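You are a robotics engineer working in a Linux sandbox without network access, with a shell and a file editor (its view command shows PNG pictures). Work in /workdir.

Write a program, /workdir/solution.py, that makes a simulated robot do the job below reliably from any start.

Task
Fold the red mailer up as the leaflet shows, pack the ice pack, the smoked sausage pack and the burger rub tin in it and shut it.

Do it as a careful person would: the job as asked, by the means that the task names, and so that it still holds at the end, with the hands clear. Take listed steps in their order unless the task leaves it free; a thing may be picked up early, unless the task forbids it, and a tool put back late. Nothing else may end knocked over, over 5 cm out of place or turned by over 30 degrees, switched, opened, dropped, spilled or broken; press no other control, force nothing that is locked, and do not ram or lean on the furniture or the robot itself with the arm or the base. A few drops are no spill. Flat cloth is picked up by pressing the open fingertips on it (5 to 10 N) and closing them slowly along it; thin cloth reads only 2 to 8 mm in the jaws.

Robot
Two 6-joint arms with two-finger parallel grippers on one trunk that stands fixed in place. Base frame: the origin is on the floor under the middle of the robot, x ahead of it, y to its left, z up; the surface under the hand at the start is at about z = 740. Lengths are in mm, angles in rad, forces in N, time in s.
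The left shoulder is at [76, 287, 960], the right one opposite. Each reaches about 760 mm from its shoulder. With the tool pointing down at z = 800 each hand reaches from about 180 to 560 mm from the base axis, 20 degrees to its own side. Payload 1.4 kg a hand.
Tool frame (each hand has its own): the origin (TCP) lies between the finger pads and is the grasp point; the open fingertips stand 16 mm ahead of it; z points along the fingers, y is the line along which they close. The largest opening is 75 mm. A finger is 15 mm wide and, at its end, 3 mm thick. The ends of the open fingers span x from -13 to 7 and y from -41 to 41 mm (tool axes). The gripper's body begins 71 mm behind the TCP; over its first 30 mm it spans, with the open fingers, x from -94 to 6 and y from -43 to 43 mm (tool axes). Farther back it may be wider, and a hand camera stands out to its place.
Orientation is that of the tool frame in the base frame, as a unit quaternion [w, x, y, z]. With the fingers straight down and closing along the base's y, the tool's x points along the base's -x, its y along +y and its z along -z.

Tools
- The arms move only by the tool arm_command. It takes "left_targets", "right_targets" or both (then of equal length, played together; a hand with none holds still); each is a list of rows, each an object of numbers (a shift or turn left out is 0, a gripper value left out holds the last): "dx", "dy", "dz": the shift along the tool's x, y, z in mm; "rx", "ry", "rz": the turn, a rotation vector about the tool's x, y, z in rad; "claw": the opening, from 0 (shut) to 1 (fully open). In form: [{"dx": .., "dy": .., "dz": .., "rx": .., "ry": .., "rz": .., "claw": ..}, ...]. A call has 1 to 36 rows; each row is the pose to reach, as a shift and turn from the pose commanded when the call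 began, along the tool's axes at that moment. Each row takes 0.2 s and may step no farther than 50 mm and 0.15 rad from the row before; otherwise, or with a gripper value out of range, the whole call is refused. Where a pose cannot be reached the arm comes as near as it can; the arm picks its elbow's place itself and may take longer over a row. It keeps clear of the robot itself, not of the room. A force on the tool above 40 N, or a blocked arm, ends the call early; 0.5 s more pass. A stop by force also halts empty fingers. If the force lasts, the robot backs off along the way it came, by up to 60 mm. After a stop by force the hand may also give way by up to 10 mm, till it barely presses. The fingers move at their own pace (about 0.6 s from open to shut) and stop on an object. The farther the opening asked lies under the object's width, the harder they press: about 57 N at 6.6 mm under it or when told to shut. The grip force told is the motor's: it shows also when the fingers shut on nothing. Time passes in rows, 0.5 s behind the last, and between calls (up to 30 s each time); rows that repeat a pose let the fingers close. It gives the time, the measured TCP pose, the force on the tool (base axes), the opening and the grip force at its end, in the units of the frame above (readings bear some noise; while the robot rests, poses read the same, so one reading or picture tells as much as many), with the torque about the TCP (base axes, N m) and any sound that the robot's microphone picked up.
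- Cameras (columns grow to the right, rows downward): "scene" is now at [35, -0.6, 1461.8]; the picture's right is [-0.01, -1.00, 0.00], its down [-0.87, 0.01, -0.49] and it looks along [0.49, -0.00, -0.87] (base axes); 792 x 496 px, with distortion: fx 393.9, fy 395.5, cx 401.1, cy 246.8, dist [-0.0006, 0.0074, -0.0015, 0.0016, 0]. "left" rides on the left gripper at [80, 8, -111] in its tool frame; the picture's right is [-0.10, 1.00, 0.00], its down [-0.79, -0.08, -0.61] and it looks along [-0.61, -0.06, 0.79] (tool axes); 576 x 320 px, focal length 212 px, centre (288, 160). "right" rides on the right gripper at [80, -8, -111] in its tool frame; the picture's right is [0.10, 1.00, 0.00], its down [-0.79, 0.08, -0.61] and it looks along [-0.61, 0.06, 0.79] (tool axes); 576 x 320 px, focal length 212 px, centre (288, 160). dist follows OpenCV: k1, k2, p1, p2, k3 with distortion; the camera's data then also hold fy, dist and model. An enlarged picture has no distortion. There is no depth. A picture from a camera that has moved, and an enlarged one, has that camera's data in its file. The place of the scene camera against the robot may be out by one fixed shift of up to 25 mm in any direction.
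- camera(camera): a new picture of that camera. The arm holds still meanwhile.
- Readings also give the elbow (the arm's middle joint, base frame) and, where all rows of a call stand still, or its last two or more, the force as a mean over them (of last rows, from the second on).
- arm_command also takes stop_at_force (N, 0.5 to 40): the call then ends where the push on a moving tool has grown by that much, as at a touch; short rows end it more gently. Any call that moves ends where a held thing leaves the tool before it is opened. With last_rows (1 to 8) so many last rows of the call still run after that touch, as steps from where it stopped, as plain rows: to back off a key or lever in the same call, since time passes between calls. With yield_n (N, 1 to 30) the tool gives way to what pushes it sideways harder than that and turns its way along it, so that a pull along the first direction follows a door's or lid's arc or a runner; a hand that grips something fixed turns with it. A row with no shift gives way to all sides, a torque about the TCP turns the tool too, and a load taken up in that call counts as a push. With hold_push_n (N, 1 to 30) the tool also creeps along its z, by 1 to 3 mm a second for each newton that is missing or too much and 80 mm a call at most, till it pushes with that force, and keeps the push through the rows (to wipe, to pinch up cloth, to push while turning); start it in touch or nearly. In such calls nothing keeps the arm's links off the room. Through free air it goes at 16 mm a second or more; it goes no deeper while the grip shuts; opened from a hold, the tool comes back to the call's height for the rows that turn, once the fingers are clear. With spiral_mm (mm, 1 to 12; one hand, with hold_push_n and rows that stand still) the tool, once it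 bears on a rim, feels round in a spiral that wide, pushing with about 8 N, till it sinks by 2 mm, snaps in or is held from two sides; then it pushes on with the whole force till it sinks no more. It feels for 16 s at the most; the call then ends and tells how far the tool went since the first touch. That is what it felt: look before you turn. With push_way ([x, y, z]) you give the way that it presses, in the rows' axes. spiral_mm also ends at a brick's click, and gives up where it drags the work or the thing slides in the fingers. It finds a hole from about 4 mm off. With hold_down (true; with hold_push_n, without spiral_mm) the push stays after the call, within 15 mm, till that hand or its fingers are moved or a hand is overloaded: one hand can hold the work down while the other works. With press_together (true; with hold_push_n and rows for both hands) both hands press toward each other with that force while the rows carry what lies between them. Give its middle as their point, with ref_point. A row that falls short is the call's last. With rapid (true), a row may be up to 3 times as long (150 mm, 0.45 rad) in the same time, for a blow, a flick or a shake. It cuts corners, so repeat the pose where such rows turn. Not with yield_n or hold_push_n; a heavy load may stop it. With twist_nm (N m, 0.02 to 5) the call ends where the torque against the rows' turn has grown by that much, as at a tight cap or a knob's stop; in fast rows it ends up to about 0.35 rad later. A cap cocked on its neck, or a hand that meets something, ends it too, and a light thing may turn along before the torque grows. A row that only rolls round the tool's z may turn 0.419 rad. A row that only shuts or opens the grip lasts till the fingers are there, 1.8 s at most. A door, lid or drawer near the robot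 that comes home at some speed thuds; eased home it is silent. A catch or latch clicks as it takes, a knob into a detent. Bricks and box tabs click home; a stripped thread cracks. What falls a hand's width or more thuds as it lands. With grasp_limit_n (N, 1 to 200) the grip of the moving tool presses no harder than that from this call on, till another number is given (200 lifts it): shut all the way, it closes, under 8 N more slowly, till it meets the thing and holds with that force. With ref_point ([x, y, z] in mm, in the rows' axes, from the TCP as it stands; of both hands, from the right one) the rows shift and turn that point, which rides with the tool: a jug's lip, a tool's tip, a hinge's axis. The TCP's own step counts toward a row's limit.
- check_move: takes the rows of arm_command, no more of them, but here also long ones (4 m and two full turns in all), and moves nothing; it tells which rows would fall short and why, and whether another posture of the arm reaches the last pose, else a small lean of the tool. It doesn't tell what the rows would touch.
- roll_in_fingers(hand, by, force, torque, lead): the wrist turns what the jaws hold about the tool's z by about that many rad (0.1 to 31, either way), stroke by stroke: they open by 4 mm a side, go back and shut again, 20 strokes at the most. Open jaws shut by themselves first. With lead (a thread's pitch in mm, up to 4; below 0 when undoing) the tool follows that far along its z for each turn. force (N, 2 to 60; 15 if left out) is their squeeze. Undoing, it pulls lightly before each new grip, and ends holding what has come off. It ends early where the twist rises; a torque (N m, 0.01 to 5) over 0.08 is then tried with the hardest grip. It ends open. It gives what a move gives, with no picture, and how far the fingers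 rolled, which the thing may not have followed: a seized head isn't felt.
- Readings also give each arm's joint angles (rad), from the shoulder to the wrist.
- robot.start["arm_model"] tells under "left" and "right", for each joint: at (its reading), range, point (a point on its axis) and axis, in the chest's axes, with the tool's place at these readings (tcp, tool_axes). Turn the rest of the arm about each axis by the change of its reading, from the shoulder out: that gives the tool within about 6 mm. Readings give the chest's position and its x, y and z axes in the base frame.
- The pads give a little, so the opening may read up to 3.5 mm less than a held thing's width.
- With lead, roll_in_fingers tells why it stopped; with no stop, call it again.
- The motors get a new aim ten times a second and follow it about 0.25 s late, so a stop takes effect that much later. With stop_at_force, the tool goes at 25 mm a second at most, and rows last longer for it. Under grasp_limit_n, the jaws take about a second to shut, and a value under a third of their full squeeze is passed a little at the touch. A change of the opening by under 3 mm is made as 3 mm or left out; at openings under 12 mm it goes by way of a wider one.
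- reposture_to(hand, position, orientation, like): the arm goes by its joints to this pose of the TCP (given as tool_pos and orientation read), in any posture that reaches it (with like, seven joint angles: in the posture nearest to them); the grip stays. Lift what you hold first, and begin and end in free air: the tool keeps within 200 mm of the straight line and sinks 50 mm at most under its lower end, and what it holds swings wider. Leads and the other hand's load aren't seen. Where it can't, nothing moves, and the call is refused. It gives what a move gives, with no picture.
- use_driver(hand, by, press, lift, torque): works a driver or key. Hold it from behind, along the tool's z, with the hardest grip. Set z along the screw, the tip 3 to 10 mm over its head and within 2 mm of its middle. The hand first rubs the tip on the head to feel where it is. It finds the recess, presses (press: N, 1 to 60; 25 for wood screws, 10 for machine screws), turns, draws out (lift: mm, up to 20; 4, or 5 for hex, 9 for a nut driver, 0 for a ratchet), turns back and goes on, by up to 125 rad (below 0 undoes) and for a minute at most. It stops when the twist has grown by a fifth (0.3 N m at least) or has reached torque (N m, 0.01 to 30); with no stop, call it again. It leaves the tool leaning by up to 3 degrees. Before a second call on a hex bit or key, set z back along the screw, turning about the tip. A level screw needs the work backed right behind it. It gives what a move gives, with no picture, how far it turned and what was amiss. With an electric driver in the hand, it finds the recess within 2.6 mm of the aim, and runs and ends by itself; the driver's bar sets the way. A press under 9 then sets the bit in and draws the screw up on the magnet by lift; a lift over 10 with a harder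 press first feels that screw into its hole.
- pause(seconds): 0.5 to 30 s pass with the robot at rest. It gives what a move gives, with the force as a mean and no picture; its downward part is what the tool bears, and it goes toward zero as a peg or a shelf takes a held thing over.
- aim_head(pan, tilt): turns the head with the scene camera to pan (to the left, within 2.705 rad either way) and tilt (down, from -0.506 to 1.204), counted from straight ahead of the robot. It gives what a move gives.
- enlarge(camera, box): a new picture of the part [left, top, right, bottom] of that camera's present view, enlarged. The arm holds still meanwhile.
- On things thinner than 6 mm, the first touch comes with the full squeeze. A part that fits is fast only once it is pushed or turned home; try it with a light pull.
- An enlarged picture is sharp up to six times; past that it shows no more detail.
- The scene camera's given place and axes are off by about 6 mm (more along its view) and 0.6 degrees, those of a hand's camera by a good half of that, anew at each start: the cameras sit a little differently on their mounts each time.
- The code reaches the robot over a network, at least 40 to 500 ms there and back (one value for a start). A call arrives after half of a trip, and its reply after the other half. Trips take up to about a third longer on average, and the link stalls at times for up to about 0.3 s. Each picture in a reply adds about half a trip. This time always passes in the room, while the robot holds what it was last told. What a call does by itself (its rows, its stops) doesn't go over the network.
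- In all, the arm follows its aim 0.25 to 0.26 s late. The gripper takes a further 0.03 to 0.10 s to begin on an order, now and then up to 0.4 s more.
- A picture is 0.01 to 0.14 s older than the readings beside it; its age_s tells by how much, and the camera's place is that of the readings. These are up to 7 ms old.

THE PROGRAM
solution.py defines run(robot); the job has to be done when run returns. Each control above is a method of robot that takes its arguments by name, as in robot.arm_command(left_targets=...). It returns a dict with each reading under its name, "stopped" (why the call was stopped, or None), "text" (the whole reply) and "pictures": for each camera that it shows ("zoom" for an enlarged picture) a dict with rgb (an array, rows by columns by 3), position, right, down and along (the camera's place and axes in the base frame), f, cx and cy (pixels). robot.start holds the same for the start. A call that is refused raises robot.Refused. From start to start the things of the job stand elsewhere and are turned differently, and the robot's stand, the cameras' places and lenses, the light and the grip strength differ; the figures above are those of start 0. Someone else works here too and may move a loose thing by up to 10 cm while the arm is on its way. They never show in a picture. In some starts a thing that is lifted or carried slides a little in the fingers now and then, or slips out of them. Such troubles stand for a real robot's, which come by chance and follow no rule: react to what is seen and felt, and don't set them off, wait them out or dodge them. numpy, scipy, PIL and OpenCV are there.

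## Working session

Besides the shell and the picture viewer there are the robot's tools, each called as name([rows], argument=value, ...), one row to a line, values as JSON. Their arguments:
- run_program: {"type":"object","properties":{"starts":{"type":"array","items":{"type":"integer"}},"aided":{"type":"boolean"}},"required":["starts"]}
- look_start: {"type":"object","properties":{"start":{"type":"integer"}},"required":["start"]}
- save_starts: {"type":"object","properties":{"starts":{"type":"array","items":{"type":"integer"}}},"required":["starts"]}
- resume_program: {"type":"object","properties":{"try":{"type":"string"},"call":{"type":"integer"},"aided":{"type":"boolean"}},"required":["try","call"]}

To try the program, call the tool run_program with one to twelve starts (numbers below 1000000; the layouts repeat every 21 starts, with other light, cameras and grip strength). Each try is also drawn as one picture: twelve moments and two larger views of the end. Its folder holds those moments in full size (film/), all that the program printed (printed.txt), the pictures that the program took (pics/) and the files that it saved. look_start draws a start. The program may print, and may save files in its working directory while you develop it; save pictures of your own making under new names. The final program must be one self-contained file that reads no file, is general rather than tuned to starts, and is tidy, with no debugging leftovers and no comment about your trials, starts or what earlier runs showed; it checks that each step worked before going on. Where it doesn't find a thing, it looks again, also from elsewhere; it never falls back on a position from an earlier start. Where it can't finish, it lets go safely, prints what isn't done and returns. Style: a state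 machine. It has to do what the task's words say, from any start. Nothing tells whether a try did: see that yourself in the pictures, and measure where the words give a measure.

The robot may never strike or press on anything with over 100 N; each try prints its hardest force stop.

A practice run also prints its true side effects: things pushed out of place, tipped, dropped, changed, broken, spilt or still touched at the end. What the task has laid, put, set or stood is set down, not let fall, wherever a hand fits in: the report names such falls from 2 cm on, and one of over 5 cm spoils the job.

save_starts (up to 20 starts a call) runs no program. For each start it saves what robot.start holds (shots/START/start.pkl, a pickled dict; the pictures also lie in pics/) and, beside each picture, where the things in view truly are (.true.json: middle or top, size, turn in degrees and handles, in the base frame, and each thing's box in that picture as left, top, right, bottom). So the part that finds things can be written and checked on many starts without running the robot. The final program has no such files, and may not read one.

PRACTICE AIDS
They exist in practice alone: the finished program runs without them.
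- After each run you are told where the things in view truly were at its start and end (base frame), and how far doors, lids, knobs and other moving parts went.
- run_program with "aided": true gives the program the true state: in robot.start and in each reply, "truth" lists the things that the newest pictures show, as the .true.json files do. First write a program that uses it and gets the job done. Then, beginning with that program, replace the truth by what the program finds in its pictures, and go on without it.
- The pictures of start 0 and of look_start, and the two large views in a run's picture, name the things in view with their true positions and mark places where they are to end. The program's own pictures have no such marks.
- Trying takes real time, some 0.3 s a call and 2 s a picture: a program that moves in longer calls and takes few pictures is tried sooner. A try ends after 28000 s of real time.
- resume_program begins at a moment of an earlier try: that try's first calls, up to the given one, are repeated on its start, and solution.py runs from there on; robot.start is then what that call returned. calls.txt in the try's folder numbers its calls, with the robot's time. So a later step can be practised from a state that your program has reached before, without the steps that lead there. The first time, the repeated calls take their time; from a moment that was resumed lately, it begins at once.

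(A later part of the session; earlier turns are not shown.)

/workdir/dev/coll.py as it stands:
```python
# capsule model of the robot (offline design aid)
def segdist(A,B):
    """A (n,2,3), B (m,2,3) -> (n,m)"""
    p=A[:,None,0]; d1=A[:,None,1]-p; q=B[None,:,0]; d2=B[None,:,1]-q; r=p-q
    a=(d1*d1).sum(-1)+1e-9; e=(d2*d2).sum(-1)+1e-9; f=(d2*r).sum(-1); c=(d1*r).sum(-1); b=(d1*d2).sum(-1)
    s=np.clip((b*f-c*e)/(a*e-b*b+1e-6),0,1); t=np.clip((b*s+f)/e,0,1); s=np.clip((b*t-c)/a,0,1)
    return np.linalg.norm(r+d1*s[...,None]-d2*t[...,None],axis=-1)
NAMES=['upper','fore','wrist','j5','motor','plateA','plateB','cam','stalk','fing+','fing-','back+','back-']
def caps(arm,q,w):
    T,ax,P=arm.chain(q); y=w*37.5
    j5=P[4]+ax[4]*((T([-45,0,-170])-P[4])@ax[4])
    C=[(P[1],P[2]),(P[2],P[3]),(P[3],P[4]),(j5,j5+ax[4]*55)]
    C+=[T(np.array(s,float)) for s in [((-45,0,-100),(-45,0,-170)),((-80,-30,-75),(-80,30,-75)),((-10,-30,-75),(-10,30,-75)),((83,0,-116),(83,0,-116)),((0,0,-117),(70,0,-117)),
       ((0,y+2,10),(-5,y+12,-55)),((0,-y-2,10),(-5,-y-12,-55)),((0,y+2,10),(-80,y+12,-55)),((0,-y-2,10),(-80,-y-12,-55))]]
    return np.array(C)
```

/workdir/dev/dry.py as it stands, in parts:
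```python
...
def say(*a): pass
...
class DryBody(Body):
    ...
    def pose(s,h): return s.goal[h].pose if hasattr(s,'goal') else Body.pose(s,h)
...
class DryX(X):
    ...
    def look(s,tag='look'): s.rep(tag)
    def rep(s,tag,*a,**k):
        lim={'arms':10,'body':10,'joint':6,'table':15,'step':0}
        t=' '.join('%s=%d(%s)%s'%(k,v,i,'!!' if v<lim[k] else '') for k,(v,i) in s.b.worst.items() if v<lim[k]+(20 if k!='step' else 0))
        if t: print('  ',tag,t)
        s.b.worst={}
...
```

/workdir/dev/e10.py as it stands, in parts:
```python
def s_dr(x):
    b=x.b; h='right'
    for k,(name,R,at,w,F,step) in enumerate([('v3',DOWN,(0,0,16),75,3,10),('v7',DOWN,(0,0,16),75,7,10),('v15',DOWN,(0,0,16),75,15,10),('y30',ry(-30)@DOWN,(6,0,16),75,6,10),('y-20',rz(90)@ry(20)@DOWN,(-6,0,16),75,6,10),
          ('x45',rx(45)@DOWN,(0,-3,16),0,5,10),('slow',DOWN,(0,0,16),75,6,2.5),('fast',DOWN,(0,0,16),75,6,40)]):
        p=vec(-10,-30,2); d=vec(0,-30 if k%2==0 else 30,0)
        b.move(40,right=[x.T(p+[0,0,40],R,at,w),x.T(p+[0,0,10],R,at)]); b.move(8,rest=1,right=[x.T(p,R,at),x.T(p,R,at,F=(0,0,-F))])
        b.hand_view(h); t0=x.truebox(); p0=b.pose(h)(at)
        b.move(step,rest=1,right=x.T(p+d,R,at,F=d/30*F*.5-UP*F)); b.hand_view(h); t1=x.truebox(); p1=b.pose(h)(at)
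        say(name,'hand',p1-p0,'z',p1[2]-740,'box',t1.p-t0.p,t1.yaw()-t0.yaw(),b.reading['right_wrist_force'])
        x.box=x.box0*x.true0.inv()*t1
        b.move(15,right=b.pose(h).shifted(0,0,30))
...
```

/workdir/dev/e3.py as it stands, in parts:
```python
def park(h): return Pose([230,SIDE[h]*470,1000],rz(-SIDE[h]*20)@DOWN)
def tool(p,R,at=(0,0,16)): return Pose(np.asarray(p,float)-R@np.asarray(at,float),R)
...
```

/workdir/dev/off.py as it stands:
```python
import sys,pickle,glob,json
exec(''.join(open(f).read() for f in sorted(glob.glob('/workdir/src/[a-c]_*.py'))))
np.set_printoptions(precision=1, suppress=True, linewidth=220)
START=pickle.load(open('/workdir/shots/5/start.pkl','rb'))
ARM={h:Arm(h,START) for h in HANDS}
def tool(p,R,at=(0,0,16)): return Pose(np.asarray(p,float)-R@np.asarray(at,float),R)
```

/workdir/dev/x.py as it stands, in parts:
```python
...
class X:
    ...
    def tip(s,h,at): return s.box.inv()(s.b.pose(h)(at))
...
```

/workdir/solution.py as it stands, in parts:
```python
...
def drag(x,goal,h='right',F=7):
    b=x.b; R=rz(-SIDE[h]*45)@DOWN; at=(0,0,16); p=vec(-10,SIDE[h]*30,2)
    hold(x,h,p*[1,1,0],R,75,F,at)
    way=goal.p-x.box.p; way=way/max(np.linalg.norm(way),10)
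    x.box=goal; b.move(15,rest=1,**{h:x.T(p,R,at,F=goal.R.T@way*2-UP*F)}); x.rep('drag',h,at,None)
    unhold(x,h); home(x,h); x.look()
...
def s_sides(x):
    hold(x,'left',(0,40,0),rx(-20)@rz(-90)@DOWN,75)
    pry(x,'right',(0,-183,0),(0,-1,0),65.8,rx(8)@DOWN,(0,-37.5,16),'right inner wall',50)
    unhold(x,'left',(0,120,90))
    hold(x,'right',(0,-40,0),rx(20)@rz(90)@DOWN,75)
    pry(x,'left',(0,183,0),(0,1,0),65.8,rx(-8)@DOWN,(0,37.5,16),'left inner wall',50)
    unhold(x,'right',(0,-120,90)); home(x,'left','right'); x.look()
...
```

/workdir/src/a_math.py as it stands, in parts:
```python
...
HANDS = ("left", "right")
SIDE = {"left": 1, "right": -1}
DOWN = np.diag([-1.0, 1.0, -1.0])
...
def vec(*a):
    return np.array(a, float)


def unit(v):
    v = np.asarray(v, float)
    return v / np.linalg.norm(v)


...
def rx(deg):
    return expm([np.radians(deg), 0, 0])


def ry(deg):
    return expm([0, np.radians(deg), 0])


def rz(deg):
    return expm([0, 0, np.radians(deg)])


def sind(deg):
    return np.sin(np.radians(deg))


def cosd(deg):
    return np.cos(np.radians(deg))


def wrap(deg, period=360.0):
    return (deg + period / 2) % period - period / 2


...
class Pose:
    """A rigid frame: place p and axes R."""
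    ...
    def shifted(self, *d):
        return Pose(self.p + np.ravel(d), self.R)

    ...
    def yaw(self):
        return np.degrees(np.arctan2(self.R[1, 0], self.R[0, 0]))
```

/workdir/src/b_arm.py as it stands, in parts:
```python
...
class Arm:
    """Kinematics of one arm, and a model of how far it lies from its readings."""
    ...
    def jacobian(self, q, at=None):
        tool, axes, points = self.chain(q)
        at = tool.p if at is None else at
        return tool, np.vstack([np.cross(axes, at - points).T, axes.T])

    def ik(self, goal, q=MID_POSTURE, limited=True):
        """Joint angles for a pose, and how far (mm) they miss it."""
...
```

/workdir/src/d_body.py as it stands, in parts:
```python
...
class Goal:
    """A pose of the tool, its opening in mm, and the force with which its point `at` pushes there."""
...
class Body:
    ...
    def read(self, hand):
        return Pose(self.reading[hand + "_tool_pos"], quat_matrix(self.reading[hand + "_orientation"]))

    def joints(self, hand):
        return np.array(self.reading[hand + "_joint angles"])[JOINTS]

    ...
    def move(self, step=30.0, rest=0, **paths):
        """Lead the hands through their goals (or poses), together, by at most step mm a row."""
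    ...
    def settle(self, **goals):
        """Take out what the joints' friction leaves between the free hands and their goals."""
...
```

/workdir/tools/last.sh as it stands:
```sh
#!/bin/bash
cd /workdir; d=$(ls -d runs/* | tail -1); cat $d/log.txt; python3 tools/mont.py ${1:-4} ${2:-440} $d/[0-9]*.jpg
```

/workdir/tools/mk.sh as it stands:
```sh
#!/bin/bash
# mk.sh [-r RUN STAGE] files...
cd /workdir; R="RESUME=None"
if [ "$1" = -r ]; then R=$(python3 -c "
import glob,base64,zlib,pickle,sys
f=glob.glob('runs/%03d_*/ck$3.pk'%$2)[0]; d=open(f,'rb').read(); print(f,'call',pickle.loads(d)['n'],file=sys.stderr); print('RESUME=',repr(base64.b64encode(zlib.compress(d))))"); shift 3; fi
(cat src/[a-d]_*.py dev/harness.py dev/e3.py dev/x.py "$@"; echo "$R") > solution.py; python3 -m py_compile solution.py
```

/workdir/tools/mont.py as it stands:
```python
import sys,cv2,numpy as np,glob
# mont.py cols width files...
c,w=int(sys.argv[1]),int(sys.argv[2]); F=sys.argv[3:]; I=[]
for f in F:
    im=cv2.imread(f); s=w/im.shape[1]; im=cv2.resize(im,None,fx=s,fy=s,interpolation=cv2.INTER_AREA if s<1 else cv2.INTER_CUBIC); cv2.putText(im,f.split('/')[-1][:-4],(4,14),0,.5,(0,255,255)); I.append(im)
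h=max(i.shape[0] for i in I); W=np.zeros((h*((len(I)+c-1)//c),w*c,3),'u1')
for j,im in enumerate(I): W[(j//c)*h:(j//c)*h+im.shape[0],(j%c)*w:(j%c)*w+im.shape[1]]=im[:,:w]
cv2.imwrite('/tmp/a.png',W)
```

```bash
cd /workdir
cat > dev/s2.py <<'E'

UP=vec(0,0,1)
def home(x,*hs):
    x.b.move(45,**{h:[x.b.goal[h].pose.shifted(0,SIDE[h]*40,50),park(h)] for h in hs})
def hold(x,h,p,R,w,F=15,at=(6,0,16)):
    x.b.move(40,**{h:[x.T(vec(*p)+[0,0,110],R,at,w),x.T(vec(*p)+[0,0,12],R,at)]})
    x.b.move(8,rest=1,**{h:[x.T(vec(*p)+[0,0,2],R,at),x.T(vec(*p)+[0,0,2],R,at,F=(0,0,-F))]})
def unhold(x,h,up=(0,0,100)):
    g=x.b.goal[h].pose; x.b.move(10,**{h:[g,g.shifted(0,0,8)]}); x.b.move(30,**{h:g.shifted(x.box.R@up)})
def angle(x,name): return x.r.T[name]['now'] if not hasattr(x,'dry') else 30
def pry(x,h,hinge,out,L,R,at,name,top=45,f=3.5,d=2.5):
    b,T=x.b,x.T; hinge,out=vec(*hinge),vec(*out)
    way=lambda a: out*cosd(a)+UP*sind(a)
    P=lambda a,r,z=0,f=0,d=0: T(hinge+r*way(a)+UP*z,R,at,75,-f*way(a)-d*UP)
    for k in range(3):
        b.move(40,**{h:[P(0,L+8,z=70),P(0,L+4,z=9)]}); b.settle(**{h:b.goal[h].pose})
        b.move(5,rest=1,**{h:[P(0,L+4,z=1),P(0,L+4,z=1,d=5)]}); z=x.tip(h,at)[2]
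        b.move(5,rest=2,**{h:[P(0,L+4,z=z,d=d),P(0,L,z=z,d=d,f=f)]}); x.rep('push',h,at,None)
        b.move(12,**{h:[P(a,L,z=z-max(a-30,0)*.2,f=np.interp(a,[20,50],[f,1.5])) for a in np.r_[10:top:10,top]]}); x.rep('pry',h,at)
        z=L*sind(top)
        b.move(20,**{h:[T(hinge+out*(L+12)+UP*(z-15),R,at),T(hinge+out*(L+12)+UP*(z+40),R,at)]}); x.rep('rel',h,at)
        if angle(x,name)>6: return
def s_sides(x):
    hold(x,'left',(0,40,0),rx(-20)@rz(-90)@DOWN,75)
    pry(x,'right',(0,-183,0),(0,-1,0),65.8,rx(8)@DOWN,(0,-37.5,16),'right inner wall',65)
    unhold(x,'left',(0,120,90))
    hold(x,'right',(0,-40,0),rx(20)@rz(90)@DOWN,75)
    pry(x,'left',(0,183,0),(0,1,0),65.8,rx(-8)@DOWN,(0,37.5,16),'left inner wall',65)
    unhold(x,'right',(0,-120,90))
def s_ear(x):
    hold(x,'left',(70,50,0),rx(-20)@rz(-70)@DOWN,75)
    pry(x,'right',(95,-105,0),(0,-1,0),62.2,rx(8)@DOWN,(0,-37.5,16),'right back ear',38)
    unhold(x,'left',(0,0,60))
def s_back(x):
    b,T=x.b,x.T
    hold(x,'left',(-25,35,0),rz(-50)@ry(-32)@DOWN,75)
    at=(0,-37.5,16); R=rz(-15)@rx(66)@DOWN; s=38
    P=lambda a,v=-92,f=0: T([66.5+s*cosd(a)+5*sind(a),v,s*sind(a)-2*cosd(a)],R,at,75,(-f*sind(a),0,f*cosd(a)))
    b.move(40,right=[T([100,-185,70],R,at,75),T([100,-180,12],R,at)]); b.settle(right=b.goal['right'].pose)
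    b.move(10,right=[T([100,-177,3],R,at,F=(0,0,-1)),T([103,-140,4],R,at),T([104,-110,7],R,at,F=(0,.5,0)),P(20,f=.7)]); x.rep('under','right',at)
    b.move(10,right=[P(a,f=1.5) for a in (35,55)]); x.rep('a55','right',at)
    b.move(15,right=[P(35),P(30,-190),T([100,-200,70],R,at)]); x.rep('rel','right',at,'scene')
def s_back2(x):
    b,T=x.b,x.T
    at=(6,0,16); Ra=lambda a: rz(-30*np.clip((85-a)/50,0,1))@rx(54)@DOWN; s=105
    P=lambda a,v=-88,f=0: T([66.5+s*cosd(a)+3*sind(a),v,s*sind(a)-5*cosd(a)],Ra(a),at,0,(-f*sind(a),0,f*cosd(a)))
    b.move(40,right=[T([165,-190,70],Ra(0),at,0),T([170,-175,6],Ra(0),at,0)]); x.rep('pre','right',at)
    b.move(10,right=[T([170,-130,6],Ra(0),at,0),P(28,-88,.7)]); x.rep('under','right',at)
    b.move(15,right=[P(a,f=.8) for a in (40,55,70)]); x.rep('a70','right',at)
    b.move(15,right=[P(a,f=.7) for a in (85,100,110)]); x.rep('a110','right',at,'scene')
    b.move(15,right=[P(90),P(75,-100),P(70,-200)]); x.rep('rel','right',at,'scene')
    unhold(x,'left',(-20,30,90)); home(x,'left','right'); x.look()
STAGES=[s_sides,s_ear,s_back,s_back2]
E
python3 dev/dry.py "392 21 9" dev/s2.py; tools/mk.sh dev/q5.py dev/s2.py
```

```text
box 392 21 9
   push joint=10(l4)
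   push joint=-11(r3)!!
   pry joint=-2(r3)!!
   rel joint=-13(r3)!!
   under joint=-79(r3)!! table=1(rknuckle)!!
   a55 joint=-84(r3)!! table=10(rupper)!!
   rel joint=-81(r3)!! table=12(rupper)!!
   pre joint=-66(r3)!! table=16(rknuckle)
   under joint=-72(r3)!! table=16(rknuckle)
   a70 joint=-72(r3)!!
   a110 joint=-74(r3)!!
   rel joint=-68(r3)!!
  FAIL s_back2 the right arm is too short ['le "<string>", line 4, in home', 'e "<string>", line 60, in move']
   rows 326 calls 41
```

```bash
cd /workdir; python3 - <<'E'
s=open('dev/s2.py').read()
s=s.replace("def s_sides(x):","""def drag(x,goal,F=5):
    b=x.b
    for k in range(4):
        turn=wrap(goal.yaw()-x.box.yaw()); c=vec(50,0,0); way=goal(c)-x.box(c)
        if abs(turn)<2 and np.linalg.norm(way)<8: break
        def G(h,t,z,F=0,pull=0):
            s=SIDE[h]; at=(0,-3*s*-1,16); p=x.box(c)+way*t*1.1+rz(turn*1.1*(t-.5))@vec(0,s*95,z)
            return Goal(tool(p,rx(-s*45)@DOWN,at),0,pull*way/max(10,np.linalg.norm(way))-UP*F,at)
        b.move(40,**{h:[G(h,0,70),G(h,0,12)] for h in HANDS})
        b.move(8,rest=1,**{h:[G(h,0,2),G(h,0,2,F)] for h in HANDS})
        b.move(15,rest=1,**{h:[G(h,1,2,F,2),G(h,1,2,F*.3,1),G(h,1,12)] for h in HANDS})
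        b.move(40,**{h:G(h,1,80) for h in HANDS}); home(x,*HANDS)
        if hasattr(x,'dry'): x.box=goal
        x.look()
def s_drag(x): drag(x,Pose([365,0,740],rz(0)))
def s_sides(x):""").replace("STAGES=[s_sides","STAGES=[s_drag,s_sides").replace("62.2,rx(8)@DOWN,(0,","62.2,rx(10)@ry(-5)@DOWN,(3,").replace("rx(66)","rx(62)")
open('dev/s2.py','w').write(s)
E
python3 dev/dry.py "392 21 9" dev/s2.py; tools/mk.sh dev/q5.py dev/s2.py
```

```text
box 392 21 9
   look joint=7(r4) table=23(lknuckle)
   push joint=10(l4)
   under table=5(rknuckle)!!
   a55 table=22(rknuckle)
   rel table=20(rknuckle)
   pre table=16(rknuckle)
   under table=16(rknuckle)
   look joint=6(r4)
   rows 376 calls 47
```

run_program(starts=[5], aided=true)

```text
start 5: the program ran to its end; ended at 258 s after 224 calls; force stops 0; side effects: none; picture: runs/026_start5/film.png
truly, at the start (base frame, mm): red mailer middle [392.0, 21.0, 741.0], turned -81.0 degrees; ice pack middle [523.0, -243.0, 749.0], turned 84.0 degrees; red mailer inside top [396.0, 22.0, 743.0], turned -81.0 degrees; smoked sausage pack middle [309.0, 390.0, 749.0], turned 0.0 degrees; burger rub tin middle [394.0, -354.0, 749.0], turned -58.0 degrees; red mailer right front ear middle [317.0, -128.0, 741.0], turned to -0.0 degrees (shut 90.0, open 0.0); red mailer right wall top middle [422.0, -156.0, 741.0], turned to 0.0 degrees (shut 90.0, open 0.0); red mailer right inner wall middle [428.0, -192.0, 741.0], turned to 0.0 degrees (shut 90.0, open 0.0); red mailer right outer wall middle [416.0, -119.0, 741.0], turned to 0.0 degrees (shut 90.0, open 0.0); red mailer left front ear middle [272.0, 138.0, 741.0], turned to -0.0 degrees (shut 90.0, open 0.0); red mailer left outer wall middle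 [369.0, 162.0, 741.0], turned to 0.0 degrees (shut 90.0, open 0.0); red mailer left wall top middle [363.0, 199.0, 741.0], turned to 0.0 degrees (shut 90.0, open 0.0); red mailer right back ear middle [513.0, -96.0, 741.0], turned to 0.0 degrees (shut 90.0, open 0.0); red mailer front wall middle [293.0, 5.0, 741.0], turned to 0.0 degrees (shut 90.0, open 0.0); red mailer left inner wall middle [357.0, 235.0, 741.0], turned to 0.0 degrees (shut 90.0, open 0.0); red mailer left back ear middle [468.0, 171.0, 741.0], turned to 0.0 degrees (shut 90.0, open 0.0)
truly, at the end (base frame, mm): red mailer middle [369.0, 33.0, 742.0], turned -78.0 degrees; ice pack middle [548.0, -156.0, 749.0], turned 77.0 degrees; red mailer inside top [373.0, 34.0, 743.0], turned -78.0 degrees; smoked sausage pack middle [309.0, 390.0, 749.0], turned 0.0 degrees; burger rub tin middle [394.0, -354.0, 749.0], turned -58.0 degrees; red mailer left inner wall middle [325.0, 245.0, 742.0], turned to 0.4 degrees (shut 90.0, open 0.0); red mailer left wall top middle [333.0, 209.0, 742.0], turned to 0.2 degrees (shut 90.0, open 0.0); red mailer right inner wall middle [413.0, -179.0, 742.0], turned to 0.4 degrees (shut 90.0, open 0.0); red mailer left outer wall middle [340.0, 173.0, 742.0], turned to 0.0 degrees (shut 90.0, open 0.0); red mailer left front ear middle [245.0, 145.0, 742.0], turned to 0.1 degrees (shut 90.0, open 0.0); red mailer right front ear middle [299.0, -119.0, 742.0], turned to 0.0 degrees (shut 90.0, open 0.0); red mailer right wall top middle [405.0, -143.0, 742.0], turned to 0.1 degrees (shut 90.0, open 0.0); red mailer left back ear middle [439.0, 185.0, 742.0], turned to 0.0 degrees (shut 90.0, open 0.0)
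truly, parts that move: red mailer right front ear turns from 90 (shut) to 0 (open) degrees: -0 at the start, -0 to -0 on the way, 0 at the end; red mailer right wall top turns from 90 (shut) to 0 (open) degrees: 0 at the start, -0.4 to 13.2 on the way, 0.1 at the end; red mailer right inner wall turns from 90 (shut) to 0 (open) degrees: 0 at the start, -0.5 to 12.6 on the way, 0.4 at the end; red mailer right outer wall turns from 90 (shut) to 0 (open) degrees: 0 at the start, 0 to 9.5 on the way, 0 at the end; red mailer left front ear turns from 90 (shut) to 0 (open) degrees: -0 at the start, -0 to 0.1 on the way, 0.1 at the end; red mailer left outer wall turns from 90 (shut) to 0 (open) degrees: 0 at the start, 0 to 8.3 on the way, 0 at the end; red mailer left wall top turns from 90 (shut) to 0 (open) degrees: 0 at the start, -0.5 to 14 on the way, 0.2 at the end; red mailer right back ear turns from 90 (shut) to 0 (open) degrees: 0 at the start, 0 to 25.1 on the way, 9 at the end
```

```bash
cd /workdir; tools/last.sh 5 380
```

```text
16 look |  box [372.0, 15.0, 742.0] 3 tilt 0
27 look |  box [370.0, 15.0, 741.0] 2 tilt 0
38 look |  box [369.0, 15.0, 742.0] 1 tilt 0
49 look |  box [369.0, 15.0, 742.0] 1 tilt 0
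== checkpoint 1 call 49 t 62.5
65 push tip [   0.4 -249.3   -0.4] goal [  -0.  -248.8   -0.3] F [ 0.6 -3.7  2.4] w 75/0 | 
68 pry tip [  -0.7 -233.    49. ] goal [  -0.  -210.8   52.3] F [ 5.3 -4.6 -0.4] w 75/0 | RIwall=12 ROwall=8 RWtop=12 box [369.0, 15.0, 741.0] 1 tilt 0
71 rel tip [  -1.5 -259.2   98.1] goal [   0.  -260.8   99.6] F [ 1.   0.1 -2.2] w 75/0 |  box [369.0, 15.0, 741.0] 1 tilt 0
79 push tip [  -0.4 -247.5   -0.2] goal [  -0.  -248.8   -0.2] F [ 0.2 -2.8  3. ] w 75/0 | 
82 pry tip [  -0.8 -231.3   50.3] goal [  -0.  -210.8   52.5] F [-0.5 -4.9 -0.1] w 75/0 | RIwall=12 ROwall=9 RWtop=13 box [369.0, 15.0, 741.0] 1 tilt 0
85 rel tip [  -0.9 -263.9   98.2] goal [   0.  -260.8   99.6] F [-1.  -0.4 -1.9] w 75/0 |  box [369.0, 15.0, 741.0] 1 tilt 0
93 push tip [   0.4 -244.9   -0. ] goal [  -0.  -248.8   -0.3] F [ 0.3 -2.8  1.5] w 75/0 | 
96 pry tip [   0.3 -232.1   49.8] goal [  -0.  -210.8   52.3] F [-0.4 -4.8  1. ] w 75/0 | RIwall=12 ROwall=8 RWtop=13 box [369.0, 15.0, 741.0] 1 tilt 0
99 rel tip [  -1.1 -263.3   97.9] goal [   0.  -260.8   99.6] F [ 0.1  0.5 -1.3] w 75/0 |  box [369.0, 15.0, 741.0] 1 tilt 0
115 push tip [  0.7 249.9   0.3] goal [  0.  248.8   0.1] F [0.3 4.3 4.5] w 75/0 | 
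118 pry tip [ -0.3 233.   49.6] goal [  0.  210.8  52.7] F [0.5 5.8 0.3] w 75/0 | LIwall=12 LOwall=8 LWtop=13 box [369.0, 15.0, 741.0] 1 tilt 0
121 rel tip [ -0.8 262.6  95.7] goal [  0.  260.8  99.6] F [-4.7 -0.4 -0.8] w 75/0 |  box [368.0, 15.0, 741.0] 1 tilt 0
133 push tip [ -0.7 246.2   0.1] goal [  0.  248.8   0.1] F [-2.6  2.9  3.3] w 75/0 | 
136 pry tip [ -1.  232.8  48.5] goal [  0.  210.8  52.7] F [-0.4  5.6  0.6] w 75/0 | LIwall=13 LOwall=7 LWtop=13 box [368.0, 15.0, 741.0] 1 tilt 0
139 rel tip [ -0.5 260.1  96.2] goal [  0.  260.8  99.6] F [ 0.3 -0.1 -0.6] w 75/0 |  box [368.0, 15.0, 741.0] 1 tilt 0
149 push tip [  1.1 250.7   0.4] goal [  0.  248.8   0.2] F [1.8 3.1 2.6] w 75/0 | 
152 pry tip [ -0.2 232.3  50.8] goal [  0.  210.8  52.8] F [-2.   6.2  0.6] w 75/0 | LIwall=13 LOwall=8 LWtop=13 box [368.0, 15.0, 741.0] 1 tilt 0
155 rel tip [ -0.7 261.9  96.1] goal [  0.  260.8  99.6] F [-0.4  0.  -0.8] w 75/0 |  box [368.0, 15.0, 741.0] 1 tilt 0
== checkpoint 2 call 159 t 182.0
171 push tip [  94.1 -163.8   -0.2] goal [  95.  -167.2   -0.7] F [-1.4 -3.4  2.6] w 75/0 | 
174 pry tip [  94.4 -158.6   27.1] goal [  95. -154.   36.] F [-0.2 -2.9 -1.3] w 75/0 | RBear=25 box [368.0, 15.0, 742.0] 1 tilt 0
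177 rel tip [  92.3 -182.4   74. ] goal [  95.  -179.2   78.3] F [-0.3  0.1 -1.3] w 75/0 | RBear=7 box [368.0, 15.0, 742.0] 1 tilt 0
== checkpoint 3 call 181 t 208.8
196 under tip [ 133.6 -121.     8.3] goal [103.9 -92.   11.1] F [ 3.  -7.6  0. ] w 75/0 | RBear=3 box [369.0, 34.0, 741.0] 12 tilt 0
199 a55 tip [ 90.4 -89.6  32. ] goal [ 92.4 -92.   30. ] F [ 4.6  0.8 -2.1] w 75/0 | RBear=9 box [369.0, 35.0, 741.0] 12 tilt 0
202 rel tip [  97.6 -199.    64.4] goal [ 100. -200.   70.] F [ 0.9  0.7 -1.5] w 75/0 | RBear=9 box [369.0, 34.0, 741.0] 12 tilt 0
== checkpoint 4 call 202 t 231.9
205 pre tip [ 174.4 -175.2   16.7] goal [ 170. -175.    6.] F [-3.9 -0.8  4.9] w 0/43 | RBear=9 box [369.0, 34.0, 741.0] 12 tilt 0
208 under tip [160.3 -87.7  44.6] goal [160.6 -88.   44.9] F [ 3.6  0.6 -1.8] w 0/44 | RBear=9 box [369.0, 34.0, 741.0] 12 tilt 0
211 a70 tip [ 99.3 -89.4  93. ] goal [105.2 -88.   97. ] F [-2.6 -0.1 -0.1] w 0/43 | RBear=9 box [369.0, 34.0, 741.0] 12 tilt 0
214 a110 tip [ 30.  -89.3  96.6] goal [ 33.4 -88.  100.4] F [ 3.8  0.1 -0.8] w 0/43 | RBear=9 box [369.0, 34.0, 741.0] 12 tilt 0
217 rel tip [ 106.7 -198.9   96.8] goal [ 105.2 -200.    97. ] F [-3.6  1.7  0.6] w 0/43 | RBear=9 box [369.0, 34.0, 741.0] 12 tilt 0
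224 look |  box [369.0, 33.0, 742.0] 12 tilt 0
== checkpoint 5 call 224 t 257.0
```

View /tmp/a.png

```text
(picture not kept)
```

```bash
cd /workdir
cat > dev/s3.py <<'E'

UP=vec(0,0,1); U=vec(1,0,0); V=vec(0,1,0)
OTHER={'left':'right','right':'left'}
def home(x,*hs):
    x.b.move(45,**{h:[x.b.goal[h].pose.shifted(0,SIDE[h]*40,50),park(h)] for h in hs})
def hold(x,h,p,R,w,F=22,at=(6,0,16),high=130):
    x.b.move(40,**{h:[x.T(vec(*p)+[0,0,high],R,at,w),x.T(vec(*p)+[0,0,12],R,at)]})
    x.b.move(8,rest=1,**{h:[x.T(vec(*p)+[0,0,2],R,at),x.T(vec(*p)+[0,0,2],R,at,F=(0,0,-F))]})
def unhold(x,h,up=(0,0,110)):
    g=x.b.goal[h].pose; x.b.move(10,**{h:[g,g.shifted(0,0,8)]}); x.b.move(30,**{h:g.shifted(x.box.R@up)})
def sweep(x,h,legs,step=12,gain=1.,tag='sw',most=2.,fin=3):
    """legs: lists of (p,R,at,w,F); the forces are scaled by what the lag shows"""
    b=x.b
    for k,leg in enumerate(legs+[legs[-1][-1:]]*fin):
        b.move(step,**{h:[x.T(p,R,at,w,vec(*F)*gain) for p,R,at,w,F in leg]})
        p,R,at,w,F=leg[-1]; d=x.box.R@unit(F); lag=(x.box(p)-b.pose(h)(at))@d
        J=b.arm[h].jacobian(b.joints(h),b.pose(h)(at))[1][:3]; soft=((d@J)**2/Arm.STIFFNESS).sum()
        say('   ',tag,'tip',x.tip(h,at),'goal',vec(*p),'lag %.1f f %.1f soft %.1f'%(lag,gain*np.linalg.norm(F),soft),'F',x.box.R.T@b.reading[h+'_wrist_force'])
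        if k>=len(legs)-1 and lag<1.5: break
        gain=np.clip(gain+.8*lag/soft/np.linalg.norm(F),.4,most)
    return gain
def catch(x,h,edge,out,R,at,f=4,d=2.5):
    b=x.b; P=lambda g,z,f=0,d=0: x.T(edge+out*g+UP*z,R,at,75,-f*out-d*UP)
    b.move(40,**{h:[P(8,90),P(4,9)]}); b.settle(**{h:b.goal[h].pose})
    b.move(5,rest=1,**{h:[P(4,1),P(4,1,d=5)]}); z=x.tip(h,at)[2]
    b.move(5,rest=2,**{h:[P(4,z,d=d),P(0,z,f,d)]}); x.rep('push',h,at,None)
    return z
def s_front(x):
    b,T=x.b,x.T; h='left'; v=45; H=vec(-66.5,v,0); L=67.6
    hold(x,'right',(35,-5,0),rx(35)@rz(90)@DOWN,60)
    R=ry(-8)@rz(-90)@DOWN; at=lambda w: (0,-w/2,16)
    z=catch(x,h,H-U*L,-U,R,at(75))
    way=lambda a: vec(-cosd(a),0,sind(a)); nrm=lambda a: vec(sind(a),0,cosd(a))
    A=lambda a: (H+L*way(a)+UP*z,R,at(75),75,-4.5*way(a)+3.7*min(a/19,1)*nrm(a))
    B=lambda a,w,z: (H+L*way(a)*[1,1,0]-U*(2.5+(L*sind(a)-z)*-.14)+UP*z,R,at(w),w,U*3.7/sind(a))
    sweep(x,h,[[A(10),A(20),A(30)],[B(45,70,38),B(60,55,38)],[B(78,40,38)]],tag='front'); x.rep('front',h,at(40))
def G(x,a,v,w,F=(0,0,0),lift=0,s=28):
    R=ry(a-90)@rx(-15)@rz(-90)@DOWN
    return x.T(vec(-66.5-s*cosd(a),v,1.3+s*sind(a)+lift),R,(0,0,16),w,F)
def s_turn(x):
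    b,T=x.b,x.T; v=50
    b.move(15,left=G(x,62,v,36)); unhold(x,'right',(0,-90,110)); x.rep('free')
    b.move(15,rest=2,grasp_limit_n=40,left=G(x,62,v,0)); x.rep('grip',pic=None)
    b.move(15,rest=1,left=[G(x,a,v,0,(0,0,-5)) for a in (70,85,100,114)]); x.rep('turn')
    b.move(15,rest=1,left=[G(x,a,v,0,(0,0,-2)) for a in (92,76)]); x.rep('pitch',pic='scene')
def s_back(x):
    b,T=x.b,x.T; v=50
    at=(6,0,16); Ra=lambda a: rz(-30*np.clip((85-a)/50,0,1))@rx(54)@DOWN; s=105
    P=lambda a,v=-85,f=2.4: ([66.5+s*cosd(a)+3*sind(a),v,s*sind(a)-5*cosd(a)],Ra(a),at,0,(-f*sind(a),0,f*cosd(a)))
    b.move(40,right=[T([160,-190,90],Ra(0),at,0),T([165,-180,22],Ra(0),at,0)]); x.rep('pre','right',at)
    b.move(15,right=[T([165,-135,22],Ra(0),at,0),T(*P(22,f=.3))]); x.rep('under','right',at)
    b.move(15,rest=1,grasp_limit_n=200,left=G(x,78,v,30)); b.move(30,left=G(x,78,v,30,lift=70)); x.rep('open',pic='scene')
    hold(x,'left',(-12,55,0),ry(-18)@rx(-20)@rz(-90)@DOWN,10,25,high=100); x.rep('held',pic='scene')
    sweep(x,'right',[[P(a) for a in (35,50,65)],[P(a) for a in (80,95)],[P(113)]],15,tag='back'); x.rep('a110','right',at,'scene')
    b.move(15,right=[T(*P(90,f=0)),T(*P(78,-100,0)),T(*P(75,-200,0))]); x.rep('rel','right',at,'scene')
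def ears(x,h):
    b,T=x.b,x.T; s=SIDE[h]; r=42; z=33
    for e in (1,-1):
        at=(6*e,0,16)
        Ra=lambda a: rz(s*(.4*max(a,0) if e>0 else .18*max(a,0)))@rx(-s*54)@DOWN
        way=lambda a: vec(-e*sind(a),s*cosd(a),0); nrm=lambda a: vec(-e*cosd(a),-s*sind(a),0)
        P=lambda a,f=1.8,g=0: (vec(e*66.5,s*105,z)+r*way(a)-(2+g)*nrm(a),Ra(a),at,0,f*nrm(a))
        g=12 if e>0 else 32
        p=P(0,0,g); b.move(40,**{h:[T(p[0]+[0,s*55,45],*p[1:]),T(*p)]})
        sweep(x,h,[[P(a,g=g*max(0,1-a/45)*(e<0)) for a in (10,30,50,70,90)],[P(113)]],15,tag='ear'); x.rep('ear',h,at)
        p=P(80,0,8); b.move(25,**{h:[T(*p),T(p[0]+[0,s*75,45],*p[1:])]})
    x.rep('ears',h,at,'scene')
def s_ears1(x):
    ears(x,'right'); home(x,'right'); unhold(x,'left',(-20,30,110)); home(x,'left'); x.look()
def inhold(x,h):
    s=SIDE[h]; hold(x,h,(-8,s*40,0),ry(-12)@rx(-s*20)@rz(-s*90)@DOWN,45)
def s_ears2(x):
    inhold(x,'right'); ears(x,'left')
STAGES=[s_front,s_turn,s_back,s_ears1,s_ears2]
E
python3 dev/dry.py "392 21 9,365 0 0" dev/s3.py
```

```text
box 392 21 9
   push arms=-6(j5/fore)!! joint=9(r4)
   front arms=-29(j5/fore)!!
   free arms=-7(j5/fore)!!
   pre table=32(rknuckle)
   under table=32(rknuckle)
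   rel joint=11(r3)
   ear joint=1(r3)!!
   look joint=7(r4)
   ear joint=8(l4)
   ear joint=24(l3) body=-14(lcam)!!
   ears joint=25(l3)
   rows 349 calls 47
box 365 0 0
   push arms=-1(back+/plateA)!! joint=9(r4) body=29(lfing-)
   front arms=-20(j5/fore)!!
   free arms=3(j5/fore)!! body=28(lmotor)
   grip body=28(lmotor)
   pre table=32(rknuckle)
   under table=32(rknuckle)
   ear body=-4(rcam)!!
   look joint=7(r4)
   ear joint=8(l4)
   ear body=-4(lcam)!!
   rows 350 calls 47
```

```bash
cd /workdir; cat > /tmp/t.py <<'E'
exec(open('/workdir/dev/off.py').read()); exec(open('/workdir/dev/coll.py').read())
RAD=np.array([45,45,45,40,30,14,12,15,8,7,8,5,5.])
box=Pose([375,0,740],rz(0)); out=[]
def C(h,T,w):
    a=ARM[h]; q,e=a.ik(box*T); m=np.degrees(np.minimum(q-a.limits[:,0],a.limits[:,1]-q)).min()
    return caps(a,q,w/75) if e<1 and m>8 and q[2]>.6 else None
for v in (30,50,70,90):
  L=[C('left',tool([u,v,z],ry(-8)@rx(-l)@rz(-90)@DOWN,(0,-w/2,16)),w) for u,z,w,l in ((-134,0,75,0),(-110,38,65,8),(-68,38,36,20))]
  for hu in (20,45):
   for hv in (-40,-20,0,20,40,60):
    best=(-99,)
    for roll in (0,45,90):
     for lean in (30,45):
      for fw in (-15,0,15):
        R=C('right',tool([hu,hv,0],ry(fw)@rx(lean)@rz(roll)@DOWN,(6,0,16)),50 if roll==90 else 0)
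        if R is None: continue
        d=[(segdist(l,R)-RAD[:,None]-RAD).min() for l in L]
        best=max(best,(round(min(d)),roll,lean,fw,np.round(d)),key=lambda t:t[0])
    if best[0]>12: print(v,hu,hv,best)
E
python3 /tmp/t.py
```

```text
30 20 -40 (79, 45, 45, 15, array([79., 81., 85.]))
30 20 -20 (71, 45, 45, 15, array([75., 71., 73.]))
30 20 0 (58, 45, 45, 15, array([71., 58., 62.]))
30 20 20 (45, 45, 45, 15, array([55., 45., 54.]))
30 20 40 (32, 45, 45, 15, array([39., 32., 49.]))
30 20 60 (20, 45, 45, 15, array([28., 20., 35.]))
30 45 -40 (93, 45, 45, 15, array([102.,  93., 102.]))
30 45 -20 (80, 45, 45, 15, array([91., 80., 91.]))
30 45 0 (67, 45, 45, 15, array([80., 67., 83.]))
30 45 20 (54, 45, 45, 15, array([70., 54., 74.]))
30 45 40 (41, 45, 45, 15, array([58., 41., 59.]))
30 45 60 (29, 45, 45, 15, array([50., 29., 45.]))
50 20 -40 (87, 45, 45, 15, array([87., 91., 99.]))
50 20 -20 (79, 45, 45, 15, array([79., 81., 85.]))
50 20 0 (73, 45, 45, 15, array([75., 73., 73.]))
50 20 20 (60, 45, 45, 15, array([71., 60., 62.]))
50 20 40 (47, 45, 45, 15, array([55., 47., 54.]))
50 20 60 (34, 45, 45, 15, array([39., 34., 49.]))
50 45 -40 (110, 45, 45, 15, array([110., 111., 115.]))
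50 45 -20 (97, 45, 45, 15, array([103.,  97., 102.]))
50 45 0 (83, 45, 45, 15, array([91., 83., 91.]))
50 45 20 (70, 45, 45, 15, array([80., 70., 83.]))
50 45 40 (57, 45, 45, 15, array([70., 57., 77.]))
50 45 60 (44, 45, 45, 15, array([58., 44., 63.]))
70 20 -40 (99, 45, 45, 15, array([ 99., 104., 114.]))
70 20 -20 (87, 45, 45, 15, array([87., 91., 99.]))
70 20 0 (79, 45, 45, 15, array([79., 81., 85.]))
70 20 20 (73, 45, 45, 15, array([75., 73., 73.]))
70 20 40 (62, 45, 45, 15, array([70., 63., 62.]))
70 20 60 (49, 45, 45, 15, array([55., 49., 54.]))
70 45 -40 (119, 45, 45, 15, array([119., 121., 128.]))
70 45 -20 (110, 45, 45, 15, array([110., 111., 115.]))
70 45 0 (100, 45, 45, 15, array([103., 100., 102.]))
70 45 20 (86, 45, 45, 15, array([92., 86., 91.]))
70 45 40 (73, 45, 45, 15, array([81., 73., 83.]))
70 45 60 (60, 45, 45, 15, array([69., 60., 77.]))
90 20 -40 (113, 0, 45, 15, array([113., 135., 139.]))
90 20 -20 (99, 45, 45, 15, array([ 99., 104., 114.]))
90 20 0 (87, 45, 45, 15, array([87., 91., 99.]))
90 20 20 (79, 45, 45, 15, array([79., 81., 85.]))
90 20 40 (73, 45, 45, 15, array([75., 73., 73.]))
90 20 60 (62, 45, 45, 15, array([71., 65., 62.]))
90 45 -40 (128, 45, 45, 15, array([128., 134., 143.]))
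90 45 -20 (119, 45, 45, 15, array([119., 121., 128.]))
90 45 0 (110, 45, 45, 15, array([110., 111., 115.]))
90 45 20 (102, 45, 45, 15, array([103., 102., 102.]))
90 45 40 (90, 45, 45, 15, array([93., 90., 91.]))
90 45 60 (76, 45, 45, 15, array([81., 76., 83.]))
```

```bash
cd /workdir; python3 - <<'E'
s=open('dev/s3.py').read()
s=s.replace("hold(x,'right',(35,-5,0),rx(35)@rz(90)@DOWN,60)","hold(x,'right',(35,42,0),ry(12)@rx(40)@rz(45)@DOWN,0)")
a=s.index("def ears("); b=s.index("def s_ears1")
s=s[:a]+'''def ears(x,h):
    b,T=x.b,x.T; s=SIDE[h]; r=42; z=33
    for e in (1,-1):
        at=(6 if e>0 else 0,0,16)
        Ra=lambda a: rz(s*.4*a)@rx(-s*54)@DOWN if e>0 else rx(-s*(12+.2*a))@rz(s*(50-.3*a))@DOWN
        way=lambda a: vec(-e*sind(a),s*cosd(a),0); nrm=lambda a: vec(-e*cosd(a),-s*sind(a),0)
        P=lambda a,f=1.8,g=0: (vec(e*66.5,s*105,z)+r*way(a)-((2 if e>0 else 7)+g)*nrm(a),Ra(a),at,0,f*nrm(a))
        p=P(0,0,14); b.move(40,**{h:[T(p[0]+([0,s*55,45] if e>0 else [0,s*10,50]),*p[1:]),T(*p)]})
        sweep(x,h,[[P(a) for a in (10,30,50,70,90)],[P(113)]],15,tag='ear'); x.rep('ear',h,at)
        p=P(80,0,8); b.move(25,**{h:[T(*p),T(p[0]+[0,s*75,55],*p[1:])]})
    x.rep('ears',h,at,'scene')
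'''+s[b:]
s=s.replace("STAGES=[s_front","def s_drag(x): drag(x,Pose([372,10,740],rz(0)))\nSTAGES=[s_drag,s_front")
t=open('dev/s2.py').read(); d=t[t.index("def drag("):t.index("def s_drag")].replace("abs(turn)<2 and np.linalg.norm(way)<8","abs(turn)<4 and np.linalg.norm(way)<15")
s=s.replace("def s_front(x):",d+"def s_front(x):")
open('dev/s3.py','w').write(s)
E
python3 dev/dry.py "392 21 9" dev/s3.py;  tools/mk.sh dev/q5.py dev/s3.py
```

```text
box 392 21 9
   look joint=7(l4) table=23(lknuckle)
   push arms=25(j5/fore) joint=8(r4)
   front arms=-4(j5/fore)!!
   free arms=20(j5/fore)
   turn arms=23(j5/back+)
   pre table=32(rknuckle)
   under table=32(rknuckle)
   look joint=8(r4)
   ear joint=8(l4)
   rows 392 calls 52
```

```bash
cd /workdir; python3 - <<'E'
s=open('dev/s3.py').read()
s=s.replace("hold(x,'right',(35,42,0),ry(12)@rx(40)@rz(45)@DOWN,0)","hold(x,'right',(40,38,0),ry(15)@rx(45)@rz(45)@DOWN,0)")
s=s.replace("(H+L*way(a)*[1,1,0]-U*(2.5+(L*sind(a)-z)*-.14)+UP*z,R,at(w),w,U*3.7/sind(a))","(H+L*way(a)*[1,1,0]-U*(2.5+(L*sind(a)-z)*-.14)+UP*z,ry(-8)@rx(-(a-30)*.4)@rz(-90)@DOWN,at(w),w,U*3.7/sind(a))")
s=s.replace("unhold(x,'right',(0,-90,110))","unhold(x,'right',(20,-200,80))")
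open('dev/s3.py','w').write(s)
E
python3 dev/dry.py "392 21 9" dev/s3.py;  tools/mk.sh dev/q5.py dev/s3.py
```

```text
box 392 21 9
   look joint=7(l4) table=23(lknuckle)
   push joint=7(r4)
   front arms=22(j5/fore)
   free joint=23(r4)
   pre table=32(rknuckle)
   under table=32(rknuckle)
   look joint=8(r4)
   ear joint=8(l4)
   rows 394 calls 52
```

run_program(starts=[5], aided=true)

```text
start 5: the program ran to its end; ended at 189 s after 153 calls; force stops 0; side effects: order box is still touched; picture: runs/027_start5/film.png
truly, at the start (base frame, mm): red mailer middle [392.0, 21.0, 741.0], turned -81.0 degrees; ice pack middle [523.0, -243.0, 749.0], turned 84.0 degrees; red mailer inside top [396.0, 22.0, 743.0], turned -81.0 degrees; smoked sausage pack middle [309.0, 390.0, 749.0], turned 0.0 degrees; burger rub tin middle [394.0, -354.0, 749.0], turned -58.0 degrees; red mailer right front ear middle [317.0, -128.0, 741.0], turned to -0.0 degrees (shut 90.0, open 0.0); red mailer right wall top middle [422.0, -156.0, 741.0], turned to 0.0 degrees (shut 90.0, open 0.0); red mailer right inner wall middle [428.0, -192.0, 741.0], turned to 0.0 degrees (shut 90.0, open 0.0); red mailer right outer wall middle [416.0, -119.0, 741.0], turned to 0.0 degrees (shut 90.0, open 0.0); red mailer left front ear middle [272.0, 138.0, 741.0], turned to -0.0 degrees (shut 90.0, open 0.0); red mailer left outer wall middle [369.0, 162.0, 741.0], turned to 0.0 degrees (shut 90.0, open 0.0); red mailer left wall top middle [363.0, 199.0, 741.0], turned to 0.0 degrees (shut 90.0, open 0.0); red mailer right back ear middle [513.0, -96.0, 741.0], turned to 0.0 degrees (shut 90.0, open 0.0); red mailer front wall middle [293.0, 5.0, 741.0], turned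 to 0.0 degrees (shut 90.0, open 0.0); red mailer left inner wall middle [357.0, 235.0, 741.0], turned to 0.0 degrees (shut 90.0, open 0.0); red mailer left back ear middle [468.0, 171.0, 741.0], turned to 0.0 degrees (shut 90.0, open 0.0)
truly, at the end (base frame, mm): red mailer middle [377.0, 23.0, 741.0], turned -88.0 degrees; ice pack middle [523.0, -243.0, 749.0], turned 84.0 degrees; red mailer inside top [381.0, 24.0, 743.0], turned -88.0 degrees; smoked sausage pack middle [309.0, 390.0, 749.0], turned 0.0 degrees; burger rub tin middle [394.0, -354.0, 749.0], turned -58.0 degrees; red mailer left inner wall middle [368.0, 240.0, 742.0], turned to -0.0 degrees (shut 90.0, open 0.0); red mailer right outer wall middle [383.0, -119.0, 742.0], turned to 0.0 degrees (shut 90.0, open 0.0); red mailer front wall middle [277.0, 19.0, 742.0], turned to 0.2 degrees (shut 90.0, open 0.0); red mailer left wall top middle [369.0, 203.0, 742.0], turned to -0.0 degrees (shut 90.0, open 0.0); red mailer back wall middle [477.0, 27.0, 742.0], turned to 0.0 degrees (shut 90.0, open 0.0); red mailer left outer wall middle [371.0, 166.0, 742.0], turned to 0.0 degrees (shut 90.0, open 0.0); red mailer right front ear middle [283.0, -116.0, 742.0], turned to -0.0 degrees (shut 90.0, open 0.0); red mailer right wall top middle [384.0, -156.0, 742.0], turned to -0.0 degrees (shut 90.0, open 0.0); red mailer left front ear middle [272.0, 154.0, 742.0], turned to -0.0 degrees (shut 90.0, open 0.0); red mailer right back ear middle [482.0, -107.0, 742.0], turned to 0.0 degrees (shut 90.0, open 0.0); red mailer right inner wall middle [386.0, -193.0, 742.0], turned to -0.0 degrees (shut 90.0, open 0.0)
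truly, parts that move: red mailer right front ear turns from 90 (shut) to 0 (open) degrees: -0 at the start, -0 to -0 on the way, -0 at the end; red mailer right wall top turns from 90 (shut) to 0 (open) degrees: 0 at the start, 0 to 0 on the way, -0 at the end; red mailer right inner wall turns from 90 (shut) to 0 (open) degrees: 0 at the start, 0 to 0 on the way, -0 at the end; red mailer right outer wall turns from 90 (shut) to 0 (open) degrees: 0 at the start, 0 to 0 on the way, 0 at the end; red mailer left front ear turns from 90 (shut) to 0 (open) degrees: -0 at the start, -0 to -0 on the way, -0 at the end; red mailer left outer wall turns from 90 (shut) to 0 (open) degrees: 0 at the start, 0 to 0 on the way, 0 at the end; red mailer left wall top turns from 90 (shut) to 0 (open) degrees: 0 at the start, 0 to 0 on the way, -0 at the end; red mailer right back ear turns from 90 (shut) to 0 (open) degrees: 0 at the start, 0 to 0 on the way, 0 at the end
```

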